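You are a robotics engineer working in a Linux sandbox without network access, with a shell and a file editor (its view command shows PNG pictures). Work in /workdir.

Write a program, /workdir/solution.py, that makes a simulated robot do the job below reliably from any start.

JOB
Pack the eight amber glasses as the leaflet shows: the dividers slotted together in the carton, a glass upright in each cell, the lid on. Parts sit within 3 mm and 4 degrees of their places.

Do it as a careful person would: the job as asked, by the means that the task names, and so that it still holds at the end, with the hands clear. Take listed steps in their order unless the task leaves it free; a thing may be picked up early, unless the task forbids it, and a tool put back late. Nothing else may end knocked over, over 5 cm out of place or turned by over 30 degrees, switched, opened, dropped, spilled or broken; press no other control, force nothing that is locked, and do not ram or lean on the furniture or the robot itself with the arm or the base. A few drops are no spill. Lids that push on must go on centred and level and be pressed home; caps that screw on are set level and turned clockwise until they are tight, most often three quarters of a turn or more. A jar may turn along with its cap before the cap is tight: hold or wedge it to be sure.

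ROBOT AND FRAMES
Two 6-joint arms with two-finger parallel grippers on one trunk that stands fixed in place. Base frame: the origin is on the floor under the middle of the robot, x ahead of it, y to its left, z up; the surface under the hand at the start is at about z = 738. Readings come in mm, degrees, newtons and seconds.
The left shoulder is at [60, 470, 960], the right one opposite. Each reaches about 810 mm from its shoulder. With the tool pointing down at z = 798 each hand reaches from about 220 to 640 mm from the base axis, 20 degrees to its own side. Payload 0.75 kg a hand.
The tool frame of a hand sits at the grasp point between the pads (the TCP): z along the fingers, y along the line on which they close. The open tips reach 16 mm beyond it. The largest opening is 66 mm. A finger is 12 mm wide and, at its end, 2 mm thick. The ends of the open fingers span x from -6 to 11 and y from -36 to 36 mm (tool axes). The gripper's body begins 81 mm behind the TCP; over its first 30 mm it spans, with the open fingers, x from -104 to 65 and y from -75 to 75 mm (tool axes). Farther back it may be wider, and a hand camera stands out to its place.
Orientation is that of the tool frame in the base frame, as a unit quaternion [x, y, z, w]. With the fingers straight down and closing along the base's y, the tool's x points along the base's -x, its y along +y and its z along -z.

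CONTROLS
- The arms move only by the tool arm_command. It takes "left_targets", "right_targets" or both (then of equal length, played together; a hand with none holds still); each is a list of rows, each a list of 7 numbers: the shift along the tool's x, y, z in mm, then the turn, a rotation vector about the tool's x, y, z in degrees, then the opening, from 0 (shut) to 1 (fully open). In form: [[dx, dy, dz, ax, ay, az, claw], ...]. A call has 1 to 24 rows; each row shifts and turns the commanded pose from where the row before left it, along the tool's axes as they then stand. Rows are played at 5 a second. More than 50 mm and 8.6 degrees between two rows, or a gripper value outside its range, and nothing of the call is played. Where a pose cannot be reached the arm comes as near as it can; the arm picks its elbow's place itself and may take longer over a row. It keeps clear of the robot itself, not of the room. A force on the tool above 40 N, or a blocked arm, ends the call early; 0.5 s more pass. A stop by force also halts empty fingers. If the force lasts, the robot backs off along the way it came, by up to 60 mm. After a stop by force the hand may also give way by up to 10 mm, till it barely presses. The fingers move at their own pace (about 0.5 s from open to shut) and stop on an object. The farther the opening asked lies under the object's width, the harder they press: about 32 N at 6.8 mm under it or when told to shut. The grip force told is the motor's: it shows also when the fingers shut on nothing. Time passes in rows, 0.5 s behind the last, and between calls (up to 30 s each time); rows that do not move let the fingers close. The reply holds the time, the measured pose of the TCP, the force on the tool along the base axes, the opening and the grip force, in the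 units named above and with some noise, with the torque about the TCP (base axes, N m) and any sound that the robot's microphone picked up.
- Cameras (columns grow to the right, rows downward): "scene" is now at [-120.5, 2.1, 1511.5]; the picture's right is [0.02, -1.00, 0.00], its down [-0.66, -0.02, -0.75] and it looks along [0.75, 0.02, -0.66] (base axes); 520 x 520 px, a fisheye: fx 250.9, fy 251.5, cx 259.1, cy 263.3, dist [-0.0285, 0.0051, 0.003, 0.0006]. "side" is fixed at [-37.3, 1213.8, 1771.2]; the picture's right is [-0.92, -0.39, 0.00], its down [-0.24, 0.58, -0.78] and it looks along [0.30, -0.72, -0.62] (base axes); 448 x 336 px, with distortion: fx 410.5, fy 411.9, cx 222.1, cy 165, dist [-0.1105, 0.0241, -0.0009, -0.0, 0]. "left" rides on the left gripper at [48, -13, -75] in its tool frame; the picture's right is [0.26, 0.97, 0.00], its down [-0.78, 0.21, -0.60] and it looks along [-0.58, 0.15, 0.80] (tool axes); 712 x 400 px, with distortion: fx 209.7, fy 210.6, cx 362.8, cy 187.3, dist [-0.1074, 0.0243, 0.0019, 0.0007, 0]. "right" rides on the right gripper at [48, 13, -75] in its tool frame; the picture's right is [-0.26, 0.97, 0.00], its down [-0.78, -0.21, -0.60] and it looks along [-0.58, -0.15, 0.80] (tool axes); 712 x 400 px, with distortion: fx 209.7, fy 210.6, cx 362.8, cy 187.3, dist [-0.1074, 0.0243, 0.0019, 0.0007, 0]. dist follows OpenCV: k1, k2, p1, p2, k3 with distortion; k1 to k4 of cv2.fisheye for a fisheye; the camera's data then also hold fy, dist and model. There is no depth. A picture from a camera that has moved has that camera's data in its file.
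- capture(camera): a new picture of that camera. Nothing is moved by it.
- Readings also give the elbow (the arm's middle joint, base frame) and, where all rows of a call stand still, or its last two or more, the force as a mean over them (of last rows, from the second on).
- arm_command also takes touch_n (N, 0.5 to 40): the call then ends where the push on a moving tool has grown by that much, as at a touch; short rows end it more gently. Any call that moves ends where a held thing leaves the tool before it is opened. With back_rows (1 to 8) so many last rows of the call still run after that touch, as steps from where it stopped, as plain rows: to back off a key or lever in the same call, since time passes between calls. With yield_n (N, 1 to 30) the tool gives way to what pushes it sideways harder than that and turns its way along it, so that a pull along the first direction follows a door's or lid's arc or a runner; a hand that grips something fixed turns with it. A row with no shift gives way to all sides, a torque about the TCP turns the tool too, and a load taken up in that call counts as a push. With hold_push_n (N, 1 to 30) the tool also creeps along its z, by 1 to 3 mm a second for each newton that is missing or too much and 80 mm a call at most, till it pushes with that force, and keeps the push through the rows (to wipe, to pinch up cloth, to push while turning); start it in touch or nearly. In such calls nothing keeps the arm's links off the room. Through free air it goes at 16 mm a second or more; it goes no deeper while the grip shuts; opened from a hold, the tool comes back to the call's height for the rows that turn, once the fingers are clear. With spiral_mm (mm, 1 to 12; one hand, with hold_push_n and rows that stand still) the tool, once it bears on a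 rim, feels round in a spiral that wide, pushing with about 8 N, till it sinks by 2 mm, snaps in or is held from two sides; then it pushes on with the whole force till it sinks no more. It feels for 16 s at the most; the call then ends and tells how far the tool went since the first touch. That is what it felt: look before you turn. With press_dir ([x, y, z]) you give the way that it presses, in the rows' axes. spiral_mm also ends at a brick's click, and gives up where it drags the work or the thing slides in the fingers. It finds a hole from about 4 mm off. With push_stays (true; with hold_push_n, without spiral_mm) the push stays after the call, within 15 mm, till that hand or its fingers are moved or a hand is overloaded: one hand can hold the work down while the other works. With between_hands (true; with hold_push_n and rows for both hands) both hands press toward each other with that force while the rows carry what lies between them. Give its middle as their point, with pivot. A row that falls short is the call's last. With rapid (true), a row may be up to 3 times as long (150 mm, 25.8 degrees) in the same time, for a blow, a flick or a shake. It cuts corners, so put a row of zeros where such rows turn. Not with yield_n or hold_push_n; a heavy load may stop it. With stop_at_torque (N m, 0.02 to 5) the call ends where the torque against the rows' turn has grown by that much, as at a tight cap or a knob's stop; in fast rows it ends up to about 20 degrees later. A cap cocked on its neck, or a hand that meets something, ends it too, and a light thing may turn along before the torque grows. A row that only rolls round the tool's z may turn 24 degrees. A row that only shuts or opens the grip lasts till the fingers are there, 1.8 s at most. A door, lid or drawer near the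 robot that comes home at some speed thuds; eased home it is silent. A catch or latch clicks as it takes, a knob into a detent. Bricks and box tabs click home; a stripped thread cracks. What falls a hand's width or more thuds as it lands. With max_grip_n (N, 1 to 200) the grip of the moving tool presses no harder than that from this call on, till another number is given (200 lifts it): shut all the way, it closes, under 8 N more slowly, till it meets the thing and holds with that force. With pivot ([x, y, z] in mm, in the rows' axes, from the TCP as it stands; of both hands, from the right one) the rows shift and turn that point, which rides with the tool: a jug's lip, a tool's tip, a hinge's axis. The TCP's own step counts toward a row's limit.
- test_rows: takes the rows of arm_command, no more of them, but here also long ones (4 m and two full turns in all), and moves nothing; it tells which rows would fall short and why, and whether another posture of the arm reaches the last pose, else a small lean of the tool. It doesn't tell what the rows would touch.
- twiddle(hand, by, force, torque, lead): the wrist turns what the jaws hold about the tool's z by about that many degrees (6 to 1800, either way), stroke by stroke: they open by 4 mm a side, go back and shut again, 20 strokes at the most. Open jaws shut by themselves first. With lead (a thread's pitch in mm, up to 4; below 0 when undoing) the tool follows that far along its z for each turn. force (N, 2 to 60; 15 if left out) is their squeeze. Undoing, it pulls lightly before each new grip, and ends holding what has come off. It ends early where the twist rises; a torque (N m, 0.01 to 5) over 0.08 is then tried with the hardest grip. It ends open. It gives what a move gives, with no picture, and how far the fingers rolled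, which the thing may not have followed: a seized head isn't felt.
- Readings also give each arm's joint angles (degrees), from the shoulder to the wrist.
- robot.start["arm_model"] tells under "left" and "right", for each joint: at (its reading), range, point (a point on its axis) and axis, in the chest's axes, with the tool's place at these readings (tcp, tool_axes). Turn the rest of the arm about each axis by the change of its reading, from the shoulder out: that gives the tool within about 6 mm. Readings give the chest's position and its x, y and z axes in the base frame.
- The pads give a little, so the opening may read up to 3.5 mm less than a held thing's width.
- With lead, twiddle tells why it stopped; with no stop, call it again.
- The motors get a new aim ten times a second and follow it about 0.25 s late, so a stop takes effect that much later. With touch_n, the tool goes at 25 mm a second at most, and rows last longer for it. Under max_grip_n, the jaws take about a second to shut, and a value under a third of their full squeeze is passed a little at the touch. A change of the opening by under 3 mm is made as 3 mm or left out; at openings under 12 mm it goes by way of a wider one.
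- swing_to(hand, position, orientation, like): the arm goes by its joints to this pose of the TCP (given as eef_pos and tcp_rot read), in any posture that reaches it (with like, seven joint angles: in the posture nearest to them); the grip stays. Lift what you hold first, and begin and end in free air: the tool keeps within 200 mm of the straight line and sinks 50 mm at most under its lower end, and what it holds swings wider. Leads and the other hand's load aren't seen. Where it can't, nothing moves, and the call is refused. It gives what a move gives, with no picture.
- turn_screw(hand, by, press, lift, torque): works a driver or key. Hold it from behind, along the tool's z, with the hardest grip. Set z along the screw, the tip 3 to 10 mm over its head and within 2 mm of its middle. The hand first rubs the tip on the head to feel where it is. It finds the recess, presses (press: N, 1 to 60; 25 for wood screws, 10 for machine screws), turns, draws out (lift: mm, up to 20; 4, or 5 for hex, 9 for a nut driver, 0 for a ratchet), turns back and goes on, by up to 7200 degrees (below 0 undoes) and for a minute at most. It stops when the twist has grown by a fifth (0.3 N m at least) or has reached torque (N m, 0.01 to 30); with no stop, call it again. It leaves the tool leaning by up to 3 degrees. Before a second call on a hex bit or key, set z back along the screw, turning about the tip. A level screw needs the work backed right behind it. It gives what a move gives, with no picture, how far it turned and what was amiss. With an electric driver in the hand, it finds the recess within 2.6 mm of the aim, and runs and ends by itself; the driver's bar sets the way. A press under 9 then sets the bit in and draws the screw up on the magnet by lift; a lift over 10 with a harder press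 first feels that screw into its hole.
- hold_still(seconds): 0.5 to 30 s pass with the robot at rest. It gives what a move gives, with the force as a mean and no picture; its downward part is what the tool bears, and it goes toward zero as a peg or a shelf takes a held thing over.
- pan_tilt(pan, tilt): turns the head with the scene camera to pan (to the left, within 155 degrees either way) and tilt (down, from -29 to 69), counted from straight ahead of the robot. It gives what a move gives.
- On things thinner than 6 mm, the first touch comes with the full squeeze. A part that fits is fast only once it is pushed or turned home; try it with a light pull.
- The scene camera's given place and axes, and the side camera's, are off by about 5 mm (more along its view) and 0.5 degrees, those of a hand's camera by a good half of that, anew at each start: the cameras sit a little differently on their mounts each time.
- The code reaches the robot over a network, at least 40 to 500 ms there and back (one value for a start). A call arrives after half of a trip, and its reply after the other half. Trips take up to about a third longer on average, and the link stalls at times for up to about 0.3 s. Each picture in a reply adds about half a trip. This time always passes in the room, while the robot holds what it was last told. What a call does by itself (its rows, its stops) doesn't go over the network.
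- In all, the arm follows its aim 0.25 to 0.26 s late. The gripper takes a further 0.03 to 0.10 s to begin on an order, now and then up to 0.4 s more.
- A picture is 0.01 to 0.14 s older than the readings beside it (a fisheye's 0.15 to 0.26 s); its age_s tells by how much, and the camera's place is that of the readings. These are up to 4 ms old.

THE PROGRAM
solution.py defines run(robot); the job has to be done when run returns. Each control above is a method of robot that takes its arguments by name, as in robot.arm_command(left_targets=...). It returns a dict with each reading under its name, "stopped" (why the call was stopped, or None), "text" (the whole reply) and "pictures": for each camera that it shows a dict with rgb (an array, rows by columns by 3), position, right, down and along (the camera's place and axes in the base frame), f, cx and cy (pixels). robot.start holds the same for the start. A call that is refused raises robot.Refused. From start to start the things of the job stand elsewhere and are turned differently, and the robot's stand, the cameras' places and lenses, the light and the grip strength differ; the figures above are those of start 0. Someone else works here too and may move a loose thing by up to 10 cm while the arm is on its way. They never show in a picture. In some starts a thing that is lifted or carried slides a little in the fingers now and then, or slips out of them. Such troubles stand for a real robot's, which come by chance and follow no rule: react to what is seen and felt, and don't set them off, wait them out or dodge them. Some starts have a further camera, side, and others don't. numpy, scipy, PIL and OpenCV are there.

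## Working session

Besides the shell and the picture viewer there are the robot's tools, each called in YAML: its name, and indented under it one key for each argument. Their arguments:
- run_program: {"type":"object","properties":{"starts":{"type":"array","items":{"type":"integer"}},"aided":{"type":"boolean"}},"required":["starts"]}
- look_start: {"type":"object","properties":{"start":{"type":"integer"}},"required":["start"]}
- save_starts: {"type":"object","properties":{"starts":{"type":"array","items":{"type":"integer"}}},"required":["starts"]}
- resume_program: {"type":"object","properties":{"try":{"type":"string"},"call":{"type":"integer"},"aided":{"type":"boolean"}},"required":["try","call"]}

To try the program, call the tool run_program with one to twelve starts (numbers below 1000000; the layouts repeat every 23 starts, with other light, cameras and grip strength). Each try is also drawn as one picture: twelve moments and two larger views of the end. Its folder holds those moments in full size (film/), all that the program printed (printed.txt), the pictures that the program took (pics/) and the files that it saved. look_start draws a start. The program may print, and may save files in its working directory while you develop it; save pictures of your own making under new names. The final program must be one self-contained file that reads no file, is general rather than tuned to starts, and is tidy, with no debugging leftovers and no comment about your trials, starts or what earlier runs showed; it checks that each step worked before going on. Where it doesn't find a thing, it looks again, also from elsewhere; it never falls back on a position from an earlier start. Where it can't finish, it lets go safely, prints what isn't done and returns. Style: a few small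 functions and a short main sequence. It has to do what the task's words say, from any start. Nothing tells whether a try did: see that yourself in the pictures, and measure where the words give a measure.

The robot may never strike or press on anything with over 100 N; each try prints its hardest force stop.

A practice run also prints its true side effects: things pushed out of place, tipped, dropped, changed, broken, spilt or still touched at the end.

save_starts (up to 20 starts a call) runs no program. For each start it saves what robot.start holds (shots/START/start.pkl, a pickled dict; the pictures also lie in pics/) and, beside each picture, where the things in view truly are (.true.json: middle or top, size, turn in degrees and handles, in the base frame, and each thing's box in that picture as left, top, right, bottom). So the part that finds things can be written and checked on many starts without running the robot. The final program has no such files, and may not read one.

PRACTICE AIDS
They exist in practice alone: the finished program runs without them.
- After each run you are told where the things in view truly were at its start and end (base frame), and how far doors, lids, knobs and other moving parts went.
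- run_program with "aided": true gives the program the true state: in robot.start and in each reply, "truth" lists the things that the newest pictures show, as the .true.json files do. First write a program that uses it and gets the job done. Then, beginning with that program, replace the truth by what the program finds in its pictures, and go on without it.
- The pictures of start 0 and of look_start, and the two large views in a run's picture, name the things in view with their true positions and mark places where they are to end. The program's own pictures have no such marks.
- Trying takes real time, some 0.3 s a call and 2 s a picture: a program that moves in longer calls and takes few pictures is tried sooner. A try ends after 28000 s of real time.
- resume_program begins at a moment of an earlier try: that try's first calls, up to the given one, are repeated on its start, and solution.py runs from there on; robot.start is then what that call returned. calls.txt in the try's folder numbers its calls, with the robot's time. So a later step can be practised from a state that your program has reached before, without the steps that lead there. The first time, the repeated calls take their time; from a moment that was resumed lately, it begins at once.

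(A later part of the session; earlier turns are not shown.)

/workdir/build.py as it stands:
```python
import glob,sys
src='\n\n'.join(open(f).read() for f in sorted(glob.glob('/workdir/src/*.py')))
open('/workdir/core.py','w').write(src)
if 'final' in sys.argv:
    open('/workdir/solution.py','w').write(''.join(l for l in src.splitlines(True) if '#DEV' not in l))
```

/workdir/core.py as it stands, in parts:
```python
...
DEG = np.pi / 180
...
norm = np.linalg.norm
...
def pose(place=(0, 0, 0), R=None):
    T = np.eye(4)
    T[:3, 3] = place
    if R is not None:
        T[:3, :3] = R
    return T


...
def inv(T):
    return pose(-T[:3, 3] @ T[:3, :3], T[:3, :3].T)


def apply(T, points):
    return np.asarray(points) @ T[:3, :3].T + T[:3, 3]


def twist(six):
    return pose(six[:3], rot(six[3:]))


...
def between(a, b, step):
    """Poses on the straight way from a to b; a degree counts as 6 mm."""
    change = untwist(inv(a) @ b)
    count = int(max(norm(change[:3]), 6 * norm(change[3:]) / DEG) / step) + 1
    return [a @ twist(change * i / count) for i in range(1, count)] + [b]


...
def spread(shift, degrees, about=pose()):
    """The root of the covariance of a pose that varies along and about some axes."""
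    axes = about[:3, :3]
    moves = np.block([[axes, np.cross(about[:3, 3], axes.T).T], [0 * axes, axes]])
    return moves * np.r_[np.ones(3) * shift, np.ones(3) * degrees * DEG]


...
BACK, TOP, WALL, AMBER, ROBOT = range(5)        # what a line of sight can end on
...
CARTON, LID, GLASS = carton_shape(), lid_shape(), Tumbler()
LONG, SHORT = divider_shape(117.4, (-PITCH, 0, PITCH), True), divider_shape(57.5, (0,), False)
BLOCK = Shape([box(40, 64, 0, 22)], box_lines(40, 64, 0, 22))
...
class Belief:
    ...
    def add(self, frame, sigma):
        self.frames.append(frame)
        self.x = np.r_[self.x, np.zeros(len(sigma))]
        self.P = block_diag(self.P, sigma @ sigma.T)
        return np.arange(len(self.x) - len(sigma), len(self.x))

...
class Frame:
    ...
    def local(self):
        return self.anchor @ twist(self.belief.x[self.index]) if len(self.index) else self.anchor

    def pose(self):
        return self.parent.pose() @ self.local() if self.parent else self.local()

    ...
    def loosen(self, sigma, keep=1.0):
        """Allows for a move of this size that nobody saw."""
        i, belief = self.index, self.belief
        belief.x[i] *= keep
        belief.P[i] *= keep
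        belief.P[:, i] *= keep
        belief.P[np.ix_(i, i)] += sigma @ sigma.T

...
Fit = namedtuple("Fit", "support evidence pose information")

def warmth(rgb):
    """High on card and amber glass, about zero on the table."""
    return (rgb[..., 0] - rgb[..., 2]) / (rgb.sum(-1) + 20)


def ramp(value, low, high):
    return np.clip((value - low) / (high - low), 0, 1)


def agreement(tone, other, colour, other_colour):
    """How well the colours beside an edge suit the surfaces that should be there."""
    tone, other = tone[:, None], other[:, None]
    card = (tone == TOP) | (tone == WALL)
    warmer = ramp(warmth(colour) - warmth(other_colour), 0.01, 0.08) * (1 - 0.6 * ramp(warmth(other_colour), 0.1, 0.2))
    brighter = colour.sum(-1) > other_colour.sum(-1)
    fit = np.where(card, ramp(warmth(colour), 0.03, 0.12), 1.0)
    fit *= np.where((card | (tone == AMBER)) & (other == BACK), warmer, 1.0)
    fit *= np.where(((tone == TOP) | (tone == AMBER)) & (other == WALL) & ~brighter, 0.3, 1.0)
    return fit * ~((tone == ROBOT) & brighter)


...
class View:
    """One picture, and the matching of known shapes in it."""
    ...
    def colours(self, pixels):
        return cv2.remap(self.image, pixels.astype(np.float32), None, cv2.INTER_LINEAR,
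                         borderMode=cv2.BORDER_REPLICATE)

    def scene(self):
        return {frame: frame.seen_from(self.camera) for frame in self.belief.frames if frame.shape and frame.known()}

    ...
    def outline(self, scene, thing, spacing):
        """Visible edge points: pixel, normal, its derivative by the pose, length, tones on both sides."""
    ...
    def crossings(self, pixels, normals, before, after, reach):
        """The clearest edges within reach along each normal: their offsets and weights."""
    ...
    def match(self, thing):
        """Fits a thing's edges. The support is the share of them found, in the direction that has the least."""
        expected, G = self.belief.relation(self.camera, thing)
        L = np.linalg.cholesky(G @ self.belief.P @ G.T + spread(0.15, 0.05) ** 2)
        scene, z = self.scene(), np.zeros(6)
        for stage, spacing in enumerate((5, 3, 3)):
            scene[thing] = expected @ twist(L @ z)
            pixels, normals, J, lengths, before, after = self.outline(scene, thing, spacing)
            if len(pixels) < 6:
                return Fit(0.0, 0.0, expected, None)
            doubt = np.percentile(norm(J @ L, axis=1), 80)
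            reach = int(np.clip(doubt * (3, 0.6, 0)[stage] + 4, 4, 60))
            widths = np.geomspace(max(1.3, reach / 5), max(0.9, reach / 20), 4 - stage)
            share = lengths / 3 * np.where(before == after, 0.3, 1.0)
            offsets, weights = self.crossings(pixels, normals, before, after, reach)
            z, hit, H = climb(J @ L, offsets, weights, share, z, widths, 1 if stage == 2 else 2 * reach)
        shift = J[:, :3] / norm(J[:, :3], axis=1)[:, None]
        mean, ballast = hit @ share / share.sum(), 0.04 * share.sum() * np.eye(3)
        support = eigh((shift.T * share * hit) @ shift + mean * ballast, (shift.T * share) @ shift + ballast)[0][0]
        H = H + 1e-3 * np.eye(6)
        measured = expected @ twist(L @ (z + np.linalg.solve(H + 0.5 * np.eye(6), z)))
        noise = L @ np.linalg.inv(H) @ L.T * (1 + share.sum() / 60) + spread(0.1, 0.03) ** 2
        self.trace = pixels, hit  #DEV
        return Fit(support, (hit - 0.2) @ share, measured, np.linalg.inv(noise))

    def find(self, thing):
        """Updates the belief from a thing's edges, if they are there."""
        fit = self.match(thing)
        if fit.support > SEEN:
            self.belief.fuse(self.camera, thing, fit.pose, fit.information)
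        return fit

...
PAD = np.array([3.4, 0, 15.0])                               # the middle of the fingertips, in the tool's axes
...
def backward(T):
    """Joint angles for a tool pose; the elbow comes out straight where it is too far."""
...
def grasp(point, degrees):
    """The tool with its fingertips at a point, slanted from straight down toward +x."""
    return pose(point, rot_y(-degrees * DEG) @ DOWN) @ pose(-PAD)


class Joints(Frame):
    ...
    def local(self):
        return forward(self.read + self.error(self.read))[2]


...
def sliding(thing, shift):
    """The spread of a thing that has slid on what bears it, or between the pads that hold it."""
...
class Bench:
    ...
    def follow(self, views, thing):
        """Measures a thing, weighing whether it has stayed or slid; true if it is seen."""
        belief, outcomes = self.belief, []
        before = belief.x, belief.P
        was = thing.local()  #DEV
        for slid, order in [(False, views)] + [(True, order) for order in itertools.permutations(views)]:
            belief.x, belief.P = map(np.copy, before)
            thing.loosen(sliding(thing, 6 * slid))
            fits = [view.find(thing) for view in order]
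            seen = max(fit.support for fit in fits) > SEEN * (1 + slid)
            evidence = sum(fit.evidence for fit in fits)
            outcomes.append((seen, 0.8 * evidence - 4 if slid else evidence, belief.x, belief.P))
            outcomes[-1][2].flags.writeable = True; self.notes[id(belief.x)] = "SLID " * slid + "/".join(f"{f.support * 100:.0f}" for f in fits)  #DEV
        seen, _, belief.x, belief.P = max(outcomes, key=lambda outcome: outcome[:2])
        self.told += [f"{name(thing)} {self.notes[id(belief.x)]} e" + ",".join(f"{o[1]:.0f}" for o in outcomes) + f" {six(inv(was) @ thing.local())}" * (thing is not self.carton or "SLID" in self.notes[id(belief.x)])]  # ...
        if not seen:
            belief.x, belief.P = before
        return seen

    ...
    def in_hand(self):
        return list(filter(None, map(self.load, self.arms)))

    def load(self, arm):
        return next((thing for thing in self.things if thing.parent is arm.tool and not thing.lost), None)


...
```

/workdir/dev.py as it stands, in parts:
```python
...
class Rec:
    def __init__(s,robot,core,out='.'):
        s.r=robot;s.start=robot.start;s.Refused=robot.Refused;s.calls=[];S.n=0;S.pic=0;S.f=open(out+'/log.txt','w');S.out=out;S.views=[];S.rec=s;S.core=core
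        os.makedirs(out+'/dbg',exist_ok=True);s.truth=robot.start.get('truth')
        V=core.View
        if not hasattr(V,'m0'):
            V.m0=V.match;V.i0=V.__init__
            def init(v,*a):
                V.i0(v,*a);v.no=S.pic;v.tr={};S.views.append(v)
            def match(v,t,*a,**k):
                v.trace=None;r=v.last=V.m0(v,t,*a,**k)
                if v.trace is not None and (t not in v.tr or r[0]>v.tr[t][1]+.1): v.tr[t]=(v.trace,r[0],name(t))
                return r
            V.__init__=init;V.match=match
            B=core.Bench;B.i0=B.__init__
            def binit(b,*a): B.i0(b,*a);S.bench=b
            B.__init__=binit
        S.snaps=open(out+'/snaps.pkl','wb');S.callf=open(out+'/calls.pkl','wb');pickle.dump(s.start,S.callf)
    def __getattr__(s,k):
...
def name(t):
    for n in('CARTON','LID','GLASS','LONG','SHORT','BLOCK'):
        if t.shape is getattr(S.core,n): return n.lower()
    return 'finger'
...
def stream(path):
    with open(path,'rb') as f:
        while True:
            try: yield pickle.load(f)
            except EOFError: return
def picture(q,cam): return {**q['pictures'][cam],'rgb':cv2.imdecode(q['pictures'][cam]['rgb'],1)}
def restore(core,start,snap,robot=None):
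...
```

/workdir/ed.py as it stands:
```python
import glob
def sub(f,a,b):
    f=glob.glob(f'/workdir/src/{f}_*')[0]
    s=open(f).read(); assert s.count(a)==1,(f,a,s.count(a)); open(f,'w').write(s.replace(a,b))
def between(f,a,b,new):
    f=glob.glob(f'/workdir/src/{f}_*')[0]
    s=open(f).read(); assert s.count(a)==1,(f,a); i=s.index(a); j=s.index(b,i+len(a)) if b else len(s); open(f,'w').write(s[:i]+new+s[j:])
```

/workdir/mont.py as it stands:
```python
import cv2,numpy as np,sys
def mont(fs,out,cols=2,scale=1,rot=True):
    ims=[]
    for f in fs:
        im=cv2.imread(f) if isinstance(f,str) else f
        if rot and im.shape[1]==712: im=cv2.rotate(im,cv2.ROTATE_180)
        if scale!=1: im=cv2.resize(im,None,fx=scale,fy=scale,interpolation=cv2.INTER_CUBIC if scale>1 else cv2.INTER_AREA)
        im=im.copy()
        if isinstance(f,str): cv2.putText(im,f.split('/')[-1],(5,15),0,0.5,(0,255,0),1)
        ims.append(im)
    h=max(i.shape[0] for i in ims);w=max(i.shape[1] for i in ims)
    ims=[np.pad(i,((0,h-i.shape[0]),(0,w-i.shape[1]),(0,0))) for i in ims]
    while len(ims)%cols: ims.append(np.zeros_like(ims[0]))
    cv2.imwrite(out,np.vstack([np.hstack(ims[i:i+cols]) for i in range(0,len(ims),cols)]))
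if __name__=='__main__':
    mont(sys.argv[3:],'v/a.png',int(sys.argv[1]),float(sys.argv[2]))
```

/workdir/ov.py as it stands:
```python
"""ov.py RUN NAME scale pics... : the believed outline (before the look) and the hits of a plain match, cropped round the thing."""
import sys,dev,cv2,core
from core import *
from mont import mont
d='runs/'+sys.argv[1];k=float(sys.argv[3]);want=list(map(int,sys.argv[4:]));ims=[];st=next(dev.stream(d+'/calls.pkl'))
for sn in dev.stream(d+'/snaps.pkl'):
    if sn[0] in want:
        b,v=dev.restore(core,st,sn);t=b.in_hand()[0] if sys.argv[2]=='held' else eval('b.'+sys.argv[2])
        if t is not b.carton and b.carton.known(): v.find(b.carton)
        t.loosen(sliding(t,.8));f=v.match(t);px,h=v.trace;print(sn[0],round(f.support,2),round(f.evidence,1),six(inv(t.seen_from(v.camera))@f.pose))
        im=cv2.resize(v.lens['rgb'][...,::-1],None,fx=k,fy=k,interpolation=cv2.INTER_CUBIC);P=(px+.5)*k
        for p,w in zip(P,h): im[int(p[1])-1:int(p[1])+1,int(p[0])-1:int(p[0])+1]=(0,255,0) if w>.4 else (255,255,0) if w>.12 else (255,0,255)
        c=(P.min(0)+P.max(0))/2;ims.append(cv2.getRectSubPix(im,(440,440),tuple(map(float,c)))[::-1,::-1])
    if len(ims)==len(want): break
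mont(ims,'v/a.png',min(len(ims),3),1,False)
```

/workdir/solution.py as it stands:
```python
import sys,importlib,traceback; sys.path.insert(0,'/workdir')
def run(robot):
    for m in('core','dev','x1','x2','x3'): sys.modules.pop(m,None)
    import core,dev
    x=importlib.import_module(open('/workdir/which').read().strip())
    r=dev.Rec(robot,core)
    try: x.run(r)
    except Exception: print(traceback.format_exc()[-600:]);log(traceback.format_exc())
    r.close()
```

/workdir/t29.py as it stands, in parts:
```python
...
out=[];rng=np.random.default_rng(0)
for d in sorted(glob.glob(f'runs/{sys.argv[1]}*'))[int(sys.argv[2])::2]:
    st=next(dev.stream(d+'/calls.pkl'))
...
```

View /workdir/v/a.png

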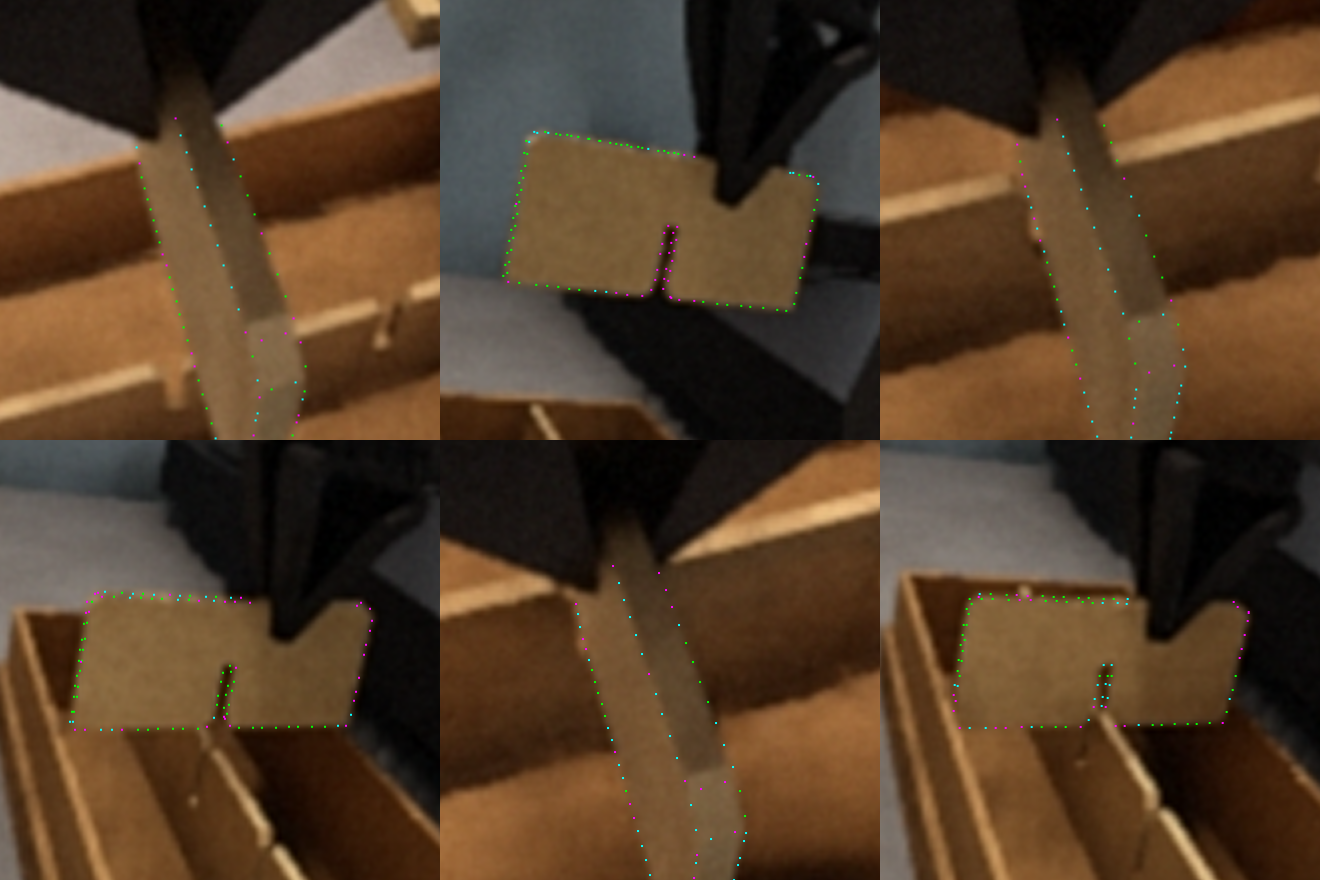

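```bash
cd /workdir && export OPENBLAS_NUM_THREADS=1 && python3 - <<'E'
import dev,core
from core import *
d='runs/021_start213';st=next(dev.stream(d+'/calls.pkl'))
sn=next(s for s in dev.stream(d+'/snaps.pkl') if s[0]==42)
b,v=dev.restore(core,st,sn);t=b.in_hand()[0];v.find(b.carton);v.find(t)
px,n,J,L,be,af=v.outline(v.scene(),t,3)
i=np.argsort(px[:,0])[[3,6]]
print(v.camera.gains.round(2)*100,be[i],af[i]);o,w=v.crossings(px[i],n[i],be[i],af[i],4);print(o,w)
c=v.colours(px[i][:,None]+np.arange(-3,3.1,1.)[:,None]*n[i][:,None]);print(c[0].T.round(),(warmth(c)*100).round())
E
grep -h "SLID" runs/021*/log.txt | grep -oE "[a-z]+ SLID [0-9/]+ e[-0-9,]+ \[[^]]*\]" | ./sq | head -60
```

```text
[ 95. 100. 105.] [2 2] [0 0]
[[238936.5     -6.6     -6.8]
 [    -5.6  46702.3 206805.1]] [[0. 0. 0.]
 [0. 0. 0.]]
[[91. 88. 76. 52. 25. 11. 10.]
 [72. 71. 61. 41. 18.  8.  8.]
 [45. 45. 40. 25.  9.  4.  8.]] [[20. 19. 18. 20. 23. 16.  4.]
 [22. 20. 18. 20. 26. 20.  9.]]
glass SLID 2 e-24,-15 [0 0 0 0 0 0.]
short SLID 45 e35,37 [.2 0 0 -.5 0 .2]
glass SLID 0 e-24,-22 [0 0 0 0 0 0.]
glass SLID 3 e-24,-12 [0 0 0 0 0 0.]
carton SLID 2 e-115,-53 [0 0 0 0 0 0.]
short SLID 40 e20,20 [.2 0 0 .3 0 .1]
short SLID 39/9 e11,12,6 [-1.2 3.2 12.5 -2.2 -8.6 .3]
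short SLID 68/4 e15,15,15 [-1.7 -2.2 3.5 -2.7 -3.2 0]
long SLID 7/14 e-36,-16,-16 [0 0 0 0 0 0.]
long SLID 14/8 e-33,-7,-7 [0 0 0 0 0 0.]
long SLID 15/8 e-34,-12,-12 [0 0 0 0 0 0.]
long SLID 4/15 e-26,-17,-17 [0 0 0 0 0 0.]
long SLID 6/13 e-33,-11,-11 [0 0 0 0 0 -0.]
long SLID 5/13 e-35,-21,-21 [0 0 0 0 0 -0.]
short SLID 14 e10,15 [0 0 0 0 0 0.]
long SLID 49 e52,58 [0 .6 0 .3 0 0]
long SLID 40/34 e115,95,117 [0 4.5 .1 4.8 0 -.2]
long SLID 37/58 e78,59,82 [-.9 -.2 .1 0 .6 0]
long SLID 45/28 e124,102,126 [.1 3.9 0 5.1 .1 -.3]
long SLID 37/63 e76,56,86 [-.3 -.3 .5 -.5 .4 -.3]
long SLID 35 e51,58 [-.3 4.7 0 5.3 0 0]
long SLID 40/34 e121,100,127 [-.3 5 .1 5 0 -.1]
long SLID 40 e56,62 [-.4 4.5 0 5.2 0 -.1]
long SLID 37 e54,59 [-.5 4.8 0 5.4 0 -.1]
long SLID 36 e49,63 [.5 5 .1 5.1 0 .1]
long SLID 49 e54,65 [-.3 4.7 0 5.2 0 0]
short SLID 16/51 e21,26,18 [1.6 1.4 .6 .8 -1.4 .6]
glass SLID 77 e-10,16 [-11.4 -27.4 0 0 0 0]
glass SLID 21/57 e23,18,25 [.5 .2 .3 .2 .1 0]
glass SLID 20/57 e23,15,23 [-.4 -.4 .3 .1 0 0]
```

```bash
cd /workdir && cp core.py /tmp/core_prev.py && cat > /tmp/e.py <<'E'
from ed import *
between('d','def warmth','def ramp','''def warmth(rgb, brightness=0.0):
    """High on card and amber glass, about zero on the table."""
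    return (rgb[..., 0] - rgb[..., 2]) / (np.maximum(rgb.sum(-1), brightness) + 20)


''')
between('d','    warmer = ramp','    brighter =','''    behind = warmth(other_colour, colour.sum(-1))
    warmer = ramp(warmth(colour) - behind, 0.01, 0.08) * (1 - 0.6 * ramp(behind, 0.1, 0.2))
''')
sub('d','return Fit(support, (hit - 0.2) @ share, measured','return Fit(support, np.log(4 * mean + 0.1) / (1 + 20 / share.sum()), measured')
sub('f','''            evidence = sum(fit.evidence for fit in fits)
            outcomes.append((seen, 0.8 * evidence - 4 if slid else evidence, belief.x, belief.P))''','''            outcomes.append((seen, sum(fit.evidence - 0.2 * slid for fit in fits), belief.x, belief.P))''')
sub('f','{o[1]:.0f}','{o[1] * 100:.0f}')
E
python3 - < /tmp/e.py; python3 build.py
cat > t31.py <<'E'
"""t31.py RUN part share [module]: false slides and recovery from made-up slides in follow()."""
import sys,glob,dev,pickle,importlib
sys.path.append('/tmp');core=importlib.import_module(sys.argv[4] if len(sys.argv)>4 else 'core');globals().update({k:v for k,v in vars(core).items() if k[0]!='_'})
out=[];rng=np.random.default_rng(0)
for d in sorted(glob.glob(f'runs/{sys.argv[1]}*'))[int(sys.argv[2])::2]:
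    st=next(dev.stream(d+'/calls.pkl'));prev=None
    for sn in dev.stream(d+'/snaps.pkl'):
        pair=prev and prev[1]==sn[1]-1 and 'scene' not in(prev[2],sn[2]);p,prev=prev,sn
        if not pair or (d.endswith('213') and sn[0]>44): continue
        u,z=rng.random(),rng.normal(size=6)
        if u>float(sys.argv[3]): continue
        b,v=dev.restore(core,st,sn);views=[View(dev.picture(p[3],p[2]),b.arms[p[2]=='left'].camera),v];b.told=[];b.notes={}
        if not b.in_hand() or (b.in_hand()[0].shape is GLASS and u>float(sys.argv[3])/3): continue
        if max(w.find(b.carton).support for w in views)<.3: continue
        for t in [b.dividers[0]]*(b.in_hand()[0].shape is SHORT)+b.in_hand():
            t.loosen(sliding(t,.8));x,P,a=b.belief.x.copy(),b.belief.P.copy(),t.anchor;T0=t.local()
            pts=t.shape.vertices if t.shape is not GLASS else np.array([[0,0,0],[0,0,80.]])
            err=lambda:norm(apply(t.local(),pts)-apply(T0,pts),axis=1).max()
            s=b.follow(views,t);e0=err();told=b.told[-1];T0=t.local() if e0<3 else T0
            b.belief.x,b.belief.P=x.copy(),P.copy();k=sliding(t,1)@z;t.anchor=a@twist(k);e=err();t.anchor=a@twist(k*(5+12*abs(z[0])%12)/norm(apply(twist(k),pts)-pts,axis=1).max());e1=err()
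            s1=b.follow(views,t);out.append((name(t)+(' held' if t in b.in_hand() else ''),s,e0,'SLID' in told,e1,s1,err(),d[-3:],sn[0],told,b.told[-1]));t.anchor=a;b.belief.x,b.belief.P=x,P
pickle.dump(out,open(f'/tmp/fol{sys.argv[2]}.pkl','wb'))
E
cat > t32.py <<'E'
import pickle,numpy as np,sys
O=sum([pickle.load(open(f'/tmp/fol{i}.pkl','rb')) for i in(0,1)],[])
for k in sorted({o[0] for o in O}):
    A=np.array([o[1:7] for o in O if o[0]==k],float);print(k,len(A),'unseen',int((1-A[:,0]).sum()),'false>3',int((A[:,1]>3).sum()),'slid',int(A[:,2].sum()),'| slides: ok',int(((A[:,5]<3)*A[:,4]).sum()),'unseen',int((1-A[:,4]).sum()),'wrong',int(((A[:,5]>=3)*A[:,4]).sum()),'>6',int(((A[:,5]>=6)*A[:,4]).sum()))
if sys.argv[1:]:
  for o in O:
    if o[2]>3 or not o[1]: print('F',o[7],o[8],round(o[2],1),o[9])
  for o in [o for o in O if o[6]>6 and o[5]][:int(sys.argv[1])]: print('W',o[7],o[8],round(o[4]),round(o[6]),o[9].split('[')[0],o[10].split('[')[0])
E
cat > ev.sh <<'E'
export OPENBLAS_NUM_THREADS=1; python3 t31.py 021 0 .5 $2 & python3 t31.py 021 1 .5 $2; wait; python3 t32.py $1 | ./sq
E
time bash ev.sh 0 core_prev; bash ev.sh 12
```

```text
glass held 47 unseen 0 false>3 0 slid 0 | slides: ok 42 unseen 2 wrong 3 >6 1
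lid held 4 unseen 0 false>3 1 slid 0 | slides: ok 3 unseen 0 wrong 1 >6 0
long 60 unseen 0 false>3 0 slid 0 | slides: ok 43 unseen 4 wrong 13 >6 7
long held 21 unseen 0 false>3 0 slid 1 | slides: ok 17 unseen 0 wrong 4 >6 0
short held 60 unseen 0 false>3 4 slid 0 | slides: ok 39 unseen 3 wrong 18 >6 5
F 211 45 6.5 short 25/62 e63,24,45 [-2.8 0. -2. .1 3.9 -.1]
F 215 149 5.2 short 20/63 e76,43,58 [-1.9 .1 -1.9 -0. 2.9 -.1]
F 217 47 6.1 short 25/35 e34,24,24 [-2.9 .7 -1.7 -.1 3.5 -0.]
F 217 180 3.2 lid 77/80 e217,169,170 [-.4 -1.3 -1.6 -.7 -0. .3]
F 208 28 4.7 short 50/60 e64,48,47 [-1.1 .3 -2.2 .1 2.3 -.5]
glass held 47 unseen 0 false>3 0 slid 0 | slides: ok 38 unseen 2 wrong 7 >6 3
lid held 4 unseen 0 false>3 1 slid 0 | slides: ok 3 unseen 0 wrong 1 >6 0
long 60 unseen 0 false>3 0 slid 0 | slides: ok 44 unseen 5 wrong 11 >6 5
long held 21 unseen 0 false>3 0 slid 0 | slides: ok 18 unseen 0 wrong 3 >6 0
short held 60 unseen 0 false>3 4 slid 0 | slides: ok 37 unseen 2 wrong 21 >6 7
F 211 45 6.6 short 25/66 e123,-20,83 [-2.8 0. -2. .1 3.9 -.1]
F 215 149 5.2 short 20/68 e140,85,101 [-1.9 .1 -1.9 -0. 2.9 -.1]
F 217 47 6.1 short 25/59 e109,70,70 [-3. .7 -1.6 -.1 3.6 -0.]
F 217 180 3.2 lid 77/80 e217,177,177 [-.4 -1.3 -1.6 -.7 -0. .3]
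F 208 28 4.7 short 50/60 e143,102,104 [-1.1 .3 -2.2 .1 2.3 -.5]
W 207 114 12 8 glass 74/32 e129,91,97 glass 23/13 e105,90,67 
W 211 45 15 8 long 48/30 e180,141,143 long SLID 38/29 e71,138,141 
W 211 45 15 7 short 25/66 e123,-20,83 short 15/64 e119,108,70 
W 211 58 9 6 short 25/73 e139,23,97 short 17/68 e141,96,100 
W 215 149 15 18 long 40/36 e196,158,157 long SLID 14/34 e-91,119,109 
W 215 149 16 6 short 20/68 e140,85,101 short 19/62 e124,88,101 
W 217 92 8 9 glass 51/20 e106,69,71 glass 21/13 e86,66,75 
W 217 147 13 11 glass 55/19 e109,67,63 glass 22/10 e65,61,-12 
W 212 64 10 6 long 37/36 e156,115,116 long 34/37 e150,108,108 
W 212 64 9 7 short 23/56 e77,59,32 short 13/36 e36,7,20 
W 214 28 14 9 long 31/33 e170,130,129 long 14/18 e46,122,124 
W 216 55 8 7 short 35/28 e87,51,45 short 22/14 e91,24,38 
real	2m29.953s
user	4m36.702s
sys	0m0.696s
```

```bash
cd /workdir && sed 's/np.log(4 \* mean + 0.1)/np.log(4 * support + 0.1)/' core.py > /tmp/core_b.py; sed 's/np.log(4 \* mean + 0.1)/np.log(4 * np.sqrt(support * mean) + 0.1)/; s/- 0.2 \* slid/- 0.13 * slid/' core.py > /tmp/core_c.py;  bash ev.sh 0 core_b | cut -c1-120; bash ev.sh 0 core_c | cut -c1-120
```

```text
glass held 47 unseen 0 false>3 0 slid 0 | slides: ok 43 unseen 2 wrong 2 >6 0
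lid held 4 unseen 0 false>3 1 slid 0 | slides: ok 3 unseen 0 wrong 1 >6 0
long 60 unseen 0 false>3 0 slid 0 | slides: ok 45 unseen 5 wrong 10 >6 5
long held 21 unseen 0 false>3 0 slid 0 | slides: ok 18 unseen 0 wrong 3 >6 0
short held 60 unseen 0 false>3 4 slid 0 | slides: ok 40 unseen 2 wrong 18 >6 9
F 211 45 6.6 short 25/66 e93,-30,51 [-2.8 0. -2. .1 3.9 -.1]
F 215 149 5.2 short 20/68 e78,43,42 [-1.9 .1 -1.9 -0. 2.9 -.1]
F 217 47 6.1 short 25/59 e82,44,42 [-3. .7 -1.6 -.1 3.6 -0.]
F 217 180 3.2 lid 77/80 e210,171,171 [-.4 -1.3 -1.6 -.7 -0. .3]
F 208 28 4.7 short 50/60 e133,92,94 [-1.1 .3 -2.2 .1 2.3 -.5]
glass held 47 unseen 0 false>3 0 slid 0 | slides: ok 43 unseen 2 wrong 2 >6 0
lid held 4 unseen 0 false>3 1 slid 0 | slides: ok 3 unseen 0 wrong 1 >6 0
long 60 unseen 0 false>3 0 slid 0 | slides: ok 45 unseen 5 wrong 10 >6 5
long held 21 unseen 0 false>3 0 slid 0 | slides: ok 19 unseen 0 wrong 2 >6 0
short held 60 unseen 0 false>3 4 slid 0 | slides: ok 42 unseen 2 wrong 16 >6 7
F 211 45 6.6 short 25/66 e108,-11,81 [-2.8 0. -2. .1 3.9 -.1]
F 215 149 5.2 short 20/68 e109,78,85 [-1.9 .1 -1.9 -0. 2.9 -.1]
F 217 47 6.1 short 25/59 e95,71,70 [-3. .7 -1.6 -.1 3.6 -0.]
F 217 180 3.2 lid 77/80 e214,188,188 [-.4 -1.3 -1.6 -.7 -0. .3]
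F 208 28 4.7 short 50/60 e138,111,113 [-1.1 .3 -2.2 .1 2.3 -.5]
```

```bash
cd /workdir && grep -E "CARRY|INSPECT|END|TROUBLE" runs/021_start215/log.txt | sed -E 's/cost [0-9.]+ //' | cut -c1-170 | sed -n '3,36p'
```

```text
[35|11] END [.8 .2 .2 .1 .1 -.3] TRUE [0 0 0.] 0
[37|13] == CARRY long right slant 0 [546 -254.9] [314.3 -59.5]
[69|25] END [.2 3.8 .1 4.8 0 0] TRUE [0 -1 0.] 0
[70|26] == CARRY long right slant 0 [309.6 -59.1] [313.4 -59.4]
[89|32] END [.6 3.1 0 5.1 .1 -.5] TRUE [0 -2 0.] 0
[90|33] == CARRY long right slant 0 [310.1 -58.8] [313.2 -59.4]
[110|39] END [.7 0 -.2 -.1 0 .1] TRUE [0 0 0.] 0
[121|43] INSPECT l[.5 2.4].2=[0 0.]0
[122|44] == CARRY long right slant 0 [307.6 -58.8] [312.6 -59.2]
[140|50] END [0 3.9 .1 5 0 .1] TRUE [0 -1 0.] 0
[141|51] == CARRY long right slant 0 [308.8 -59.3] [312.7 -59.3]
[159|57] END [-.6 -.6 -.1 -.1 0 -.2] TRUE [0 -1 0.] 0
[170|61] INSPECT l[-.9 1.5]-.3=[0 -1.]0
[171|62] == CARRY long right slant 0 [308.7 -59.5] [312.6 -58.6]
[189|68] END [.3 -.7 -.2 -.2 0 .2] TRUE [1 -1 0.] 0
[200|72] INSPECT l[.1 1.7].1=[1 -1.]1
[201|73] == CARRY long right slant 0 [307.4 -58.3] [311.5 -58.5]
[219|79] END [.1 -.5 -.2 -.7 0 -.3] TRUE [0 0 0.] 1
[230|83] INSPECT l[.5 2.2]-.2=[0 0.]0
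[231|84] == CARRY long right slant 0 [307.4 -57.9] [311.5 -58.4]
[249|90] END [-1 -.3 -.2 -.3 0 .1] TRUE [-1 0 0.] 0
[260|94] INSPECT l[-1 1.9].1=[-1 -0.]1
[261|95] == CARRY long right slant 0 [307.5 -59.4] [311.3 -58.4]
[279|101] END [0 -1.3 -.1 -.3 0 -.3] TRUE [0 -1 0.] 0
[290|105] INSPECT l[.1 1.2]-.4=[0 -1.]0
[291|106] == CARRY long right slant 0 [307.5 -58.4] [311.1 -58.6]
[309|112] END [0 -.9 -.2 -.5 0 -.2] TRUE [0 -1 0.] 0
[320|116] INSPECT l[-.1 -.3]-.1=[0 -1.]0
[321|117] == CARRY short right slant 10 [543.8 -222.4] [311.3 -58.4]
[360|131] END [.1 0 -.4 0 0 .1] TRUE [0 0 0.] 0
[361|132] == CARRY short right slant 10 [542.5 -158.3] [310.5 2.8]
[395|144] END [-.1 .3 0 -.1 0 -.5] TRUE [0 1 0.] 0
[396|145] == CARRY short right slant 10 [543 -191.1] [309.6 -116.9]
[436|159] END [.1 .8 .1 -.2 0 .3] TRUE [0 1 0.] 0
```

```bash
cd /workdir && cat > /tmp/e.py <<'E'
from ed import *
sub('d','''        return Fit(support, np.log(4 * mean + 0.1) / (1 + 20 / share.sum()), measured''','''        evidence = np.log(4 * np.sqrt(abs(support * mean)) + 0.1) / (1 + 20 / share.sum())
        return Fit(support, evidence, measured''')
sub('f','- 0.2 * slid','- 0.17 * slid')
E
python3 - < /tmp/e.py; python3 build.py; export OPENBLAS_NUM_THREADS=1; sed -i 's/(440,440)/(W,H)/; s/^d=/import os;W,H,C=map(int,os.environ.get("WHC","440,440,3").split(","))\nd=/; s/min(len(ims),3)/min(len(ims),C)/' ov.py; WHC=660,400,2 python3 ov.py 021_start215 'dividers[0]' 3 80 81 82 83
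```

```text
80 0.49 0.8 [-0.4 -0.3  0.  -0.  -0.1 -0.1]
81 0.28 0.5 [-0.1  0.  -0.2 -0.1  0.   0. ]
82 0.41 0.7 [ 0.4 -1.2 -0.1 -1.2  0.   0.2]
83 0.31 0.5 [ 0.2 -1.4  0.2 -1.5 -0.1  0.2]
```

View /workdir/v/a.png

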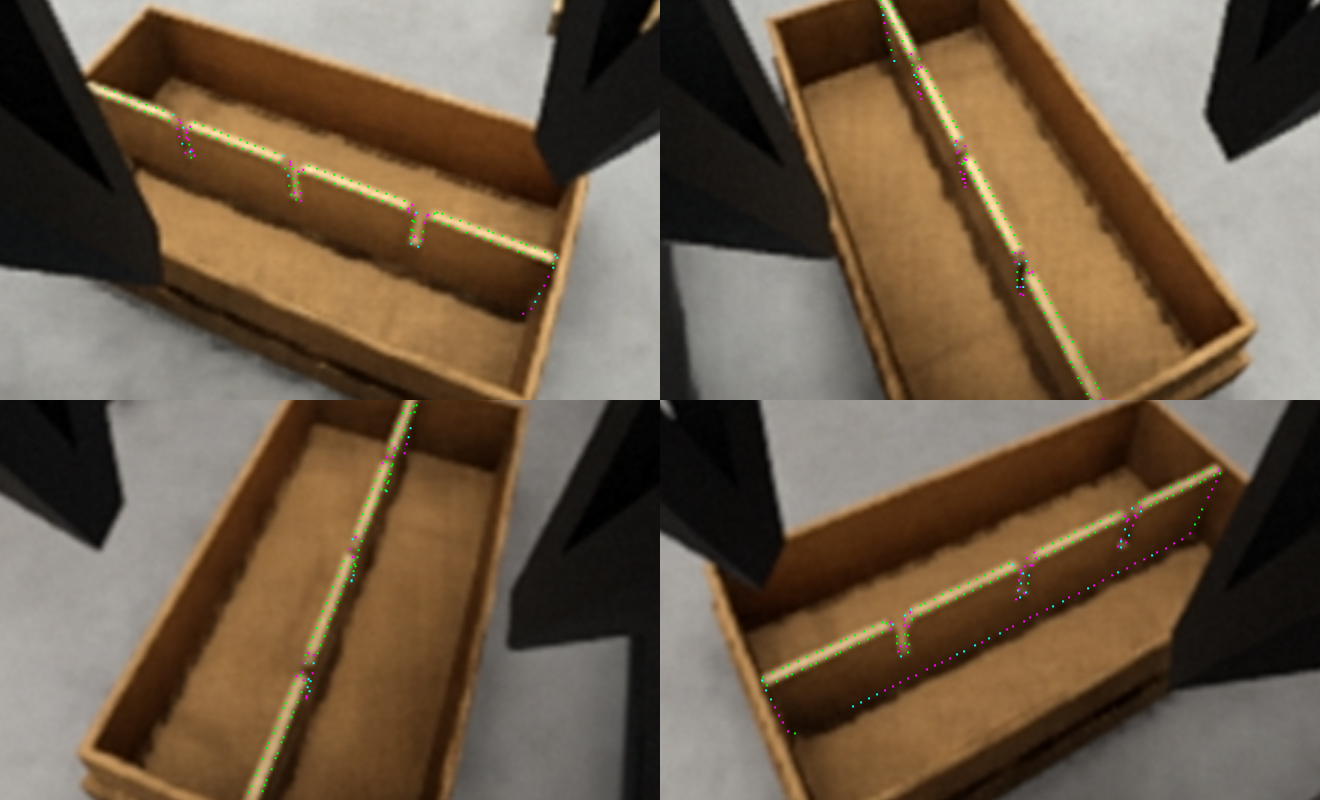

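```bash
cd /workdir && cat > /tmp/e.py <<'E'
from ed import *
between('f','''    axes = inv(thing.local())''','''    sigma[5]''','''    axes, middle, size = inv(thing.local()), thing.shape.middle, thing.shape.radius
    if thing.parent.shape and ROBOT in thing.parent.shape.tones:
        sigma = spread([1, 0.25, 1], [0.3, min(1.2, 120 / size), 0.3], axes @ pose(PAD))
    elif thing.parent.shape is BLOCK:
        sigma = spread([1, 0.1, 0.02], [0.25, 0, 40 / size], pose(middle))
    elif thing.parent.shape is CARTON and thing.shape in (LONG, SHORT):
        sigma = spread([0.1, 0.5, 0.02], [0.04, 0, 40 / size], pose(middle))
    else:
        sigma = spread([1, 1, 0.02], [0, 0, 50 / size], pose(middle, axes[:3, :3]))
''')
E
python3 - < /tmp/e.py; python3 build.py; export OPENBLAS_NUM_THREADS=1; python3 - <<'E'
import dev,core
from core import *
st=next(dev.stream('runs/021_start210/calls.pkl'))
print(st['arm_model']['right']['range'],st['arm_model']['left']['range'])
for d in range(207,219):
    s=next(dev.stream(f'runs/021_start{d}/calls.pkl'));print(np.add(s["chest position"], s["arm_model"]['left']["point"][1]).round(),end='')
print()
sh=np.array([60,470,960.])
for tilt in(0,20,36,50,56,62,68,74):
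    o=[]
    for r in range(560,800,30):
        q=backward(pose([r,0,740-960])@grasp([0,0,65],tilt))/DEG
        if q[2]>11.5: o.append(f'{r}:{q[1]:.0f},{q[2]:.0f},{q[4]*np.cos(q[3]*DEG):.0f}')
    print(tilt,*o)
E
for r in 211 216; do awk '/left the tool/{f=1} f' runs/021_start$r/log.txt | grep -E "locate|TROUBLE|slant [5-7]|grip [0-3]" | cut -c1-110 | head -12; done
```

```text
[[-175.0, 175.0], [-104.0, 70.0], [0.0, 0.0], [2.0, 178.0], [-175.0, 175.0], [-105.0, 126.0], [-175.0, 175.0]] [[-175.0, 175.0], [-104.0, 70.0], [0.0, 0.0], [2.0, 178.0], [-175.0, 175.0], [-105.0, 126.0], [-175.0, 175.0]]
[ 60. 470. 960.][ 60. 470. 960.][ 60. 470. 960.][ 60. 470. 960.][ 60. 470. 960.][ 60. 470. 960.][ 60. 470. 960.][ 60. 470. 960.][ 60. 470. 960.][ 60. 470. 960.][ 60. 470. 960.][ 60. 470. 960.]
0 560:52,53,75 590:63,31,86
20 560:38,83,40 590:43,72,44 620:50,60,50 650:58,44,58
36 560:33,99,12 590:37,90,17 620:42,81,21 650:47,70,26 680:54,58,33 710:63,40,42
50 560:33,109,-12 590:36,101,-8 620:40,93,-3 650:44,84,2 680:49,74,7 710:55,62,13 740:63,46,21
56 560:34,112,-22 590:37,105,-18 620:41,97,-13 650:45,88,-9 680:49,78,-4 710:54,67,2 740:61,54,9 770:71,33,20
62 560:36,115,-32 590:39,107,-28 620:42,99,-23 650:46,91,-19 680:50,82,-14 710:55,71,-8 740:61,59,-1 770:69,42,7
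68 560:38,116,-42 590:41,109,-38 620:44,101,-33 650:47,93,-28 680:51,84,-23 710:56,74,-18 740:61,62,-11 770:68,47,-3
74 560:41,117,-52 590:44,110,-47 620:46,102,-43 650:50,94,-38 680:53,85,-33 710:57,76,-27 740:62,64,-21 770:69,50,-13
[409|152] TROUBLE the left arm was stopped: stopped in row 5 (left hand): the held thing left the tool; the co
[414|153] locate glass [1.07, 1.02, 1.01, 1.01] [270.8 153.1 731.8 0 0 0]
[443|165] TROUBLE a part is not where it should be
[447|166] locate glass [1.02, 1.01, 1.01, .93] [286.1 179.8 731.8 0 0 0]
[449|167] TROUBLE a part is not where it should be
[453|168] locate glass [1.02, 1.01, .92, .93] [797.5 -87.4 731.8 0 0 0]
[453|168] TROUBLE no arm can reach a part or its place
[456|169] TROUBLE no arm can reach a part or its place
[459|170] TROUBLE no arm can reach a part or its place
[206|77] TROUBLE the left arm was stopped: stopped in row 8 (left hand): the held thing left the tool; the com
[211|78] locate glass [1.56, 1.01, .94, .93] [637.2 80.5 746.7 0 0 0]
[397|144] == CARRY glass left cost 6.2 slant 50 [647.1 108.9] [281.2 -79.8]
[406|146] grip 39.6
[429|155] locate glass [.93, .92, .85, .95] [858.5 -117.9 746.2 0 0 0]
[433|156] locate glass [1.77, 1.62, 1.13, 1.31] [671.5 198.9 764.4 88.6 51.2 -92.2]
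[453|163] == CARRY glass left cost 4.8 slant 50 [675.5 199.8] [279.8 -19.6]
[465|165] TROUBLE the left arm was stopped: stopped in row 13 (left hand): the force on the tool passed its li
[470|166] locate glass [.93, .91, .85, .92] [850.9 -167.5 746.2 0 0 0]
[472|167] locate glass [1.81, 1.68, 1.35, 1.23] [736.4 164.5 764.4 88.6 51.2 -92.2]
[472|167] TROUBLE no arm can reach a part or its place
[476|168] TROUBLE no arm can reach a part or its place
```

```bash
cd /workdir && tail -n 19 runs/021_start213/log.txt | head -7 | cut -c1-260; grep -h "  settle" runs/021*/log.txt | awk '{n=gsub(/\]/,"]")-1; c[n]++} END{for(k in c) print k,c[k]}'; grep -h "INSPECT" runs/021_start2{09,12,17,18}/log.txt | awk 'length>230' | ./sq; export OPENBLAS_NUM_THREADS=1; python3 - <<'E'
import dev,glob,numpy as np
for d in sorted(glob.glob('runs/021*')):
    it=dev.stream(d+'/calls.pkl');next(it);F=[]
    for n,(k,kw,r) in enumerate(it,1):
        if k=='arm_command':
            s='left' if 'left_targets' in kw else 'right';F.append((round(np.linalg.norm(r[s+'_ft_force'])),n))
    print(d[-3:],sorted(F)[-3:],end=' ')
E
```

```text
[174|66] == CARRY short right cost .5 slant 8 [317.1 -40.6] [310 -290.]
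[177|67]  see c38 l33 l3 short 38 e34,7 [-.3 .3 -.1 .1 .2 .1]
[177|67] offset [1 2.8 161.1 .1 .2 0]
[179|68]  see c72 l59 b19 l2 s0 s0 short 14 e14,11 [0 0 0 0 0 0.]
[179|68] offset [-2.6 1.5 18.1 0 .2 .6]
[180|68] TEXT ['stopped in row 6 (right hand): the force on the tool passed its limit at 43 N (the readings are from after the stop); the commanded pose is now the measured one'] stopped in row 6 (right hand): the force on the tool passed its limit at 43 N (th
[182|68] == CARRY short right cost .5 slant 8 [310 -287.2] [310 -350.]
1 221
2 131
3 54
4 35
5 17
6 20
[448|163] INSPECT l[.2 -.3]-.2=[1.1 -.9]0 s[.4 .4].3=[.9 .1]1 s[.4 -.6].4=[.2 -1]1 s[.8 -.2].3=[1 .1]1 g[.6 -1.3]=[1.1 -1.8] g[-.6 -.5]=[0 -1.] g[-1.1 .8]=[.1 .9] g[.4 -1.2]=[1.2 -1.9] g[0 .4]=[-.2 .1] g[-.5 .4]=[-.2 -1] g[-1.5 -.4]=[-.8 -.1] g[-.8 .1]=[0 -.1]
[491|180] INSPECT l[.7 .4]-.4=[1 .1]0 l[.2 -.3]-.2=[0 0.]0 s[.4 .4].3=[-.1 -.1]1 s[.4 -.6].3=[.1 .1]1 s[.8 -.2].3=[0 0.]1 g[.6 -1.3]=[0 -2.] g[-.6 -.6]=[-1 -1.2] g[-1.1 .7]=[-.8 1] g[.4 -1.2]=[.1 -.9] g[0 .4]=[-.2 0] g[-.5 .4]=[-1.2 -.2] g[-1.5 -.5]=[-1.8 0] g[-.8 .1]=[-.9 -.1]
[444|164] INSPECT l[.4 .1]-.3=[-.3 1]-1 s[1 .5].9=[-.4 1.9]0 s[1.3 -.3]-.2=[.2 -.9]-1 s[.9 0].1=[0 0.]0 g[-.1 -.5]=[-.3 -1.5] g[-.1 .3]=[-.8 1.3] g[.2 -.6]=[.2 1.4] g[0 -0.]=[-.5 -.5] g[-.2 .4]=[-.7 .3] g[-1.5 -.8]=[-2.3 -1] g[-.8 0]=[-1.8 1.1] g[-1 1.4]=[-2.2 3]
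[483|179] INSPECT l[.4 1.2]-.0=[-.3 1]0 l[.4 .1]-.3=[0 0.]-1 s[1 .5].9=[.8 1.1]0 s[1.3 -.3]-.2=[.4 -1.8]-1 s[.8 0].1=[0 0.]0 g[-.1 -.5]=[.6 -1.1] g[-.1 .3]=[.3 .5] g[.2 -.6]=[.4 .3] g[0 -0.]=[-.2 -1.3] g[-.2 .4]=[.5 -.3] g[-1.5 -.8]=[-2 -2.] g[-.8 0]=[-1.4 .1] g[-1 1.4]=[-1.9 1.8]
[492|171] INSPECT l[.6 -.8]-.1=[0 1.]0 s[-.3 .1]-.3=[0 .9]0 s[-.1 .2]-.1=[0 1.1]0 s[-.1 .1].1=[0 1.]0 g[0 -.8]=[.1 .2] g[-1.7 .2]=[-2.1 -.2] g[.3 .2]=[-.1 -.1] g[-1.5 .4]=[-.9 -.1] g[-.6 .2]=[-1.1 1.1] g[-.1 .2]=[-.1 1.2] g[-.2 -.6]=[.1 .1] g[-.4 1]=[-.9 .8]
[531|186] INSPECT l[.9 -1.1]-.0=[1 -1.]0 l[.6 -.8]-.1=[0 0.]0 s[-.3 .1]-.3=[0 -.1]0 s[-.1 .2]-.1=[0 1.1]0 s[-.1 .1].1=[0 0.]0 g[0 -.8]=[.1 .2] g[-1.7 .2]=[-2.1 -.2] g[.3 .2]=[-.1 -.1] g[-1.5 .4]=[-.9 -.1] g[-.5 .2]=[-1.1 1.1] g[-.1 .2]=[-.1 1.2] g[-.2 -.6]=[.1 .1] g[-.4 1]=[.1 .8]
[444|164] INSPECT l[-.5 .4]-.3=[-1 -0.]0 s[0 -0.]-.7=[-1 -0.]-1 s[0 -.1].0=[-1 .4]0 s[-1 -.5].1=[-2 -.4]0 g[-.6 -1.1]=[-.8 -2.2] g[.5 -.4]=[.2 -1.6] g[.5 .2]=[-.2 1.6] g[-.3 -.6]=[-.8 .6] g[-1.3 -.1]=[-2.2 -.2] g[.5 -.9]=[-.2 -2.6] g[1.7 -.4]=[.8 .2] g[0 -.1]=[.2 .2]
[485|179] INSPECT l[-1.1 .3]-.1=[-1 -0.]0 l[-.5 .5]-.3=[0 0.]0 s[0 -0.]-.8=[0 0.]-1 s[0 -.1].0=[0 .3]0 s[-1 -.5].1=[-1 -.3]0 g[-.6 -1.1]=[.2 -1.2] g[.5 -.3]=[.2 -1.5] g[.5 .2]=[.8 1.5] g[-.3 -.6]=[.2 .5] g[-1.3 -.1]=[-1.2 -.2] g[.5 -.8]=[.8 -1.5] g[1.7 -.3]=[1.8 .2] g[0 -0.]=[.2 .2]
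207 [(19, 262), (21, 345), (21, 374)] 208 [(20, 204), (21, 274), (25, 336)] 209 [(21, 265), (22, 239), (23, 197)] 210 [(18, 12), (18, 452), (21, 341)] 211 [(18, 350), (19, 379), (20, 9)] 212 [(21, 266), (22, 215), (22, 217)] 213 [(18, 139), (19, 14), (19, 148)] 214 [(19, 184), (21, 227), (21, 263)] 215 [(17, 492), (19, 584), (19, 615)] 216 [(32, 463), (36, 462), (38, 464)] 217 [(17, 223), (18, 371), (21, 207)] 218 [(19, 322), (19, 383), (21, 205)] 
```

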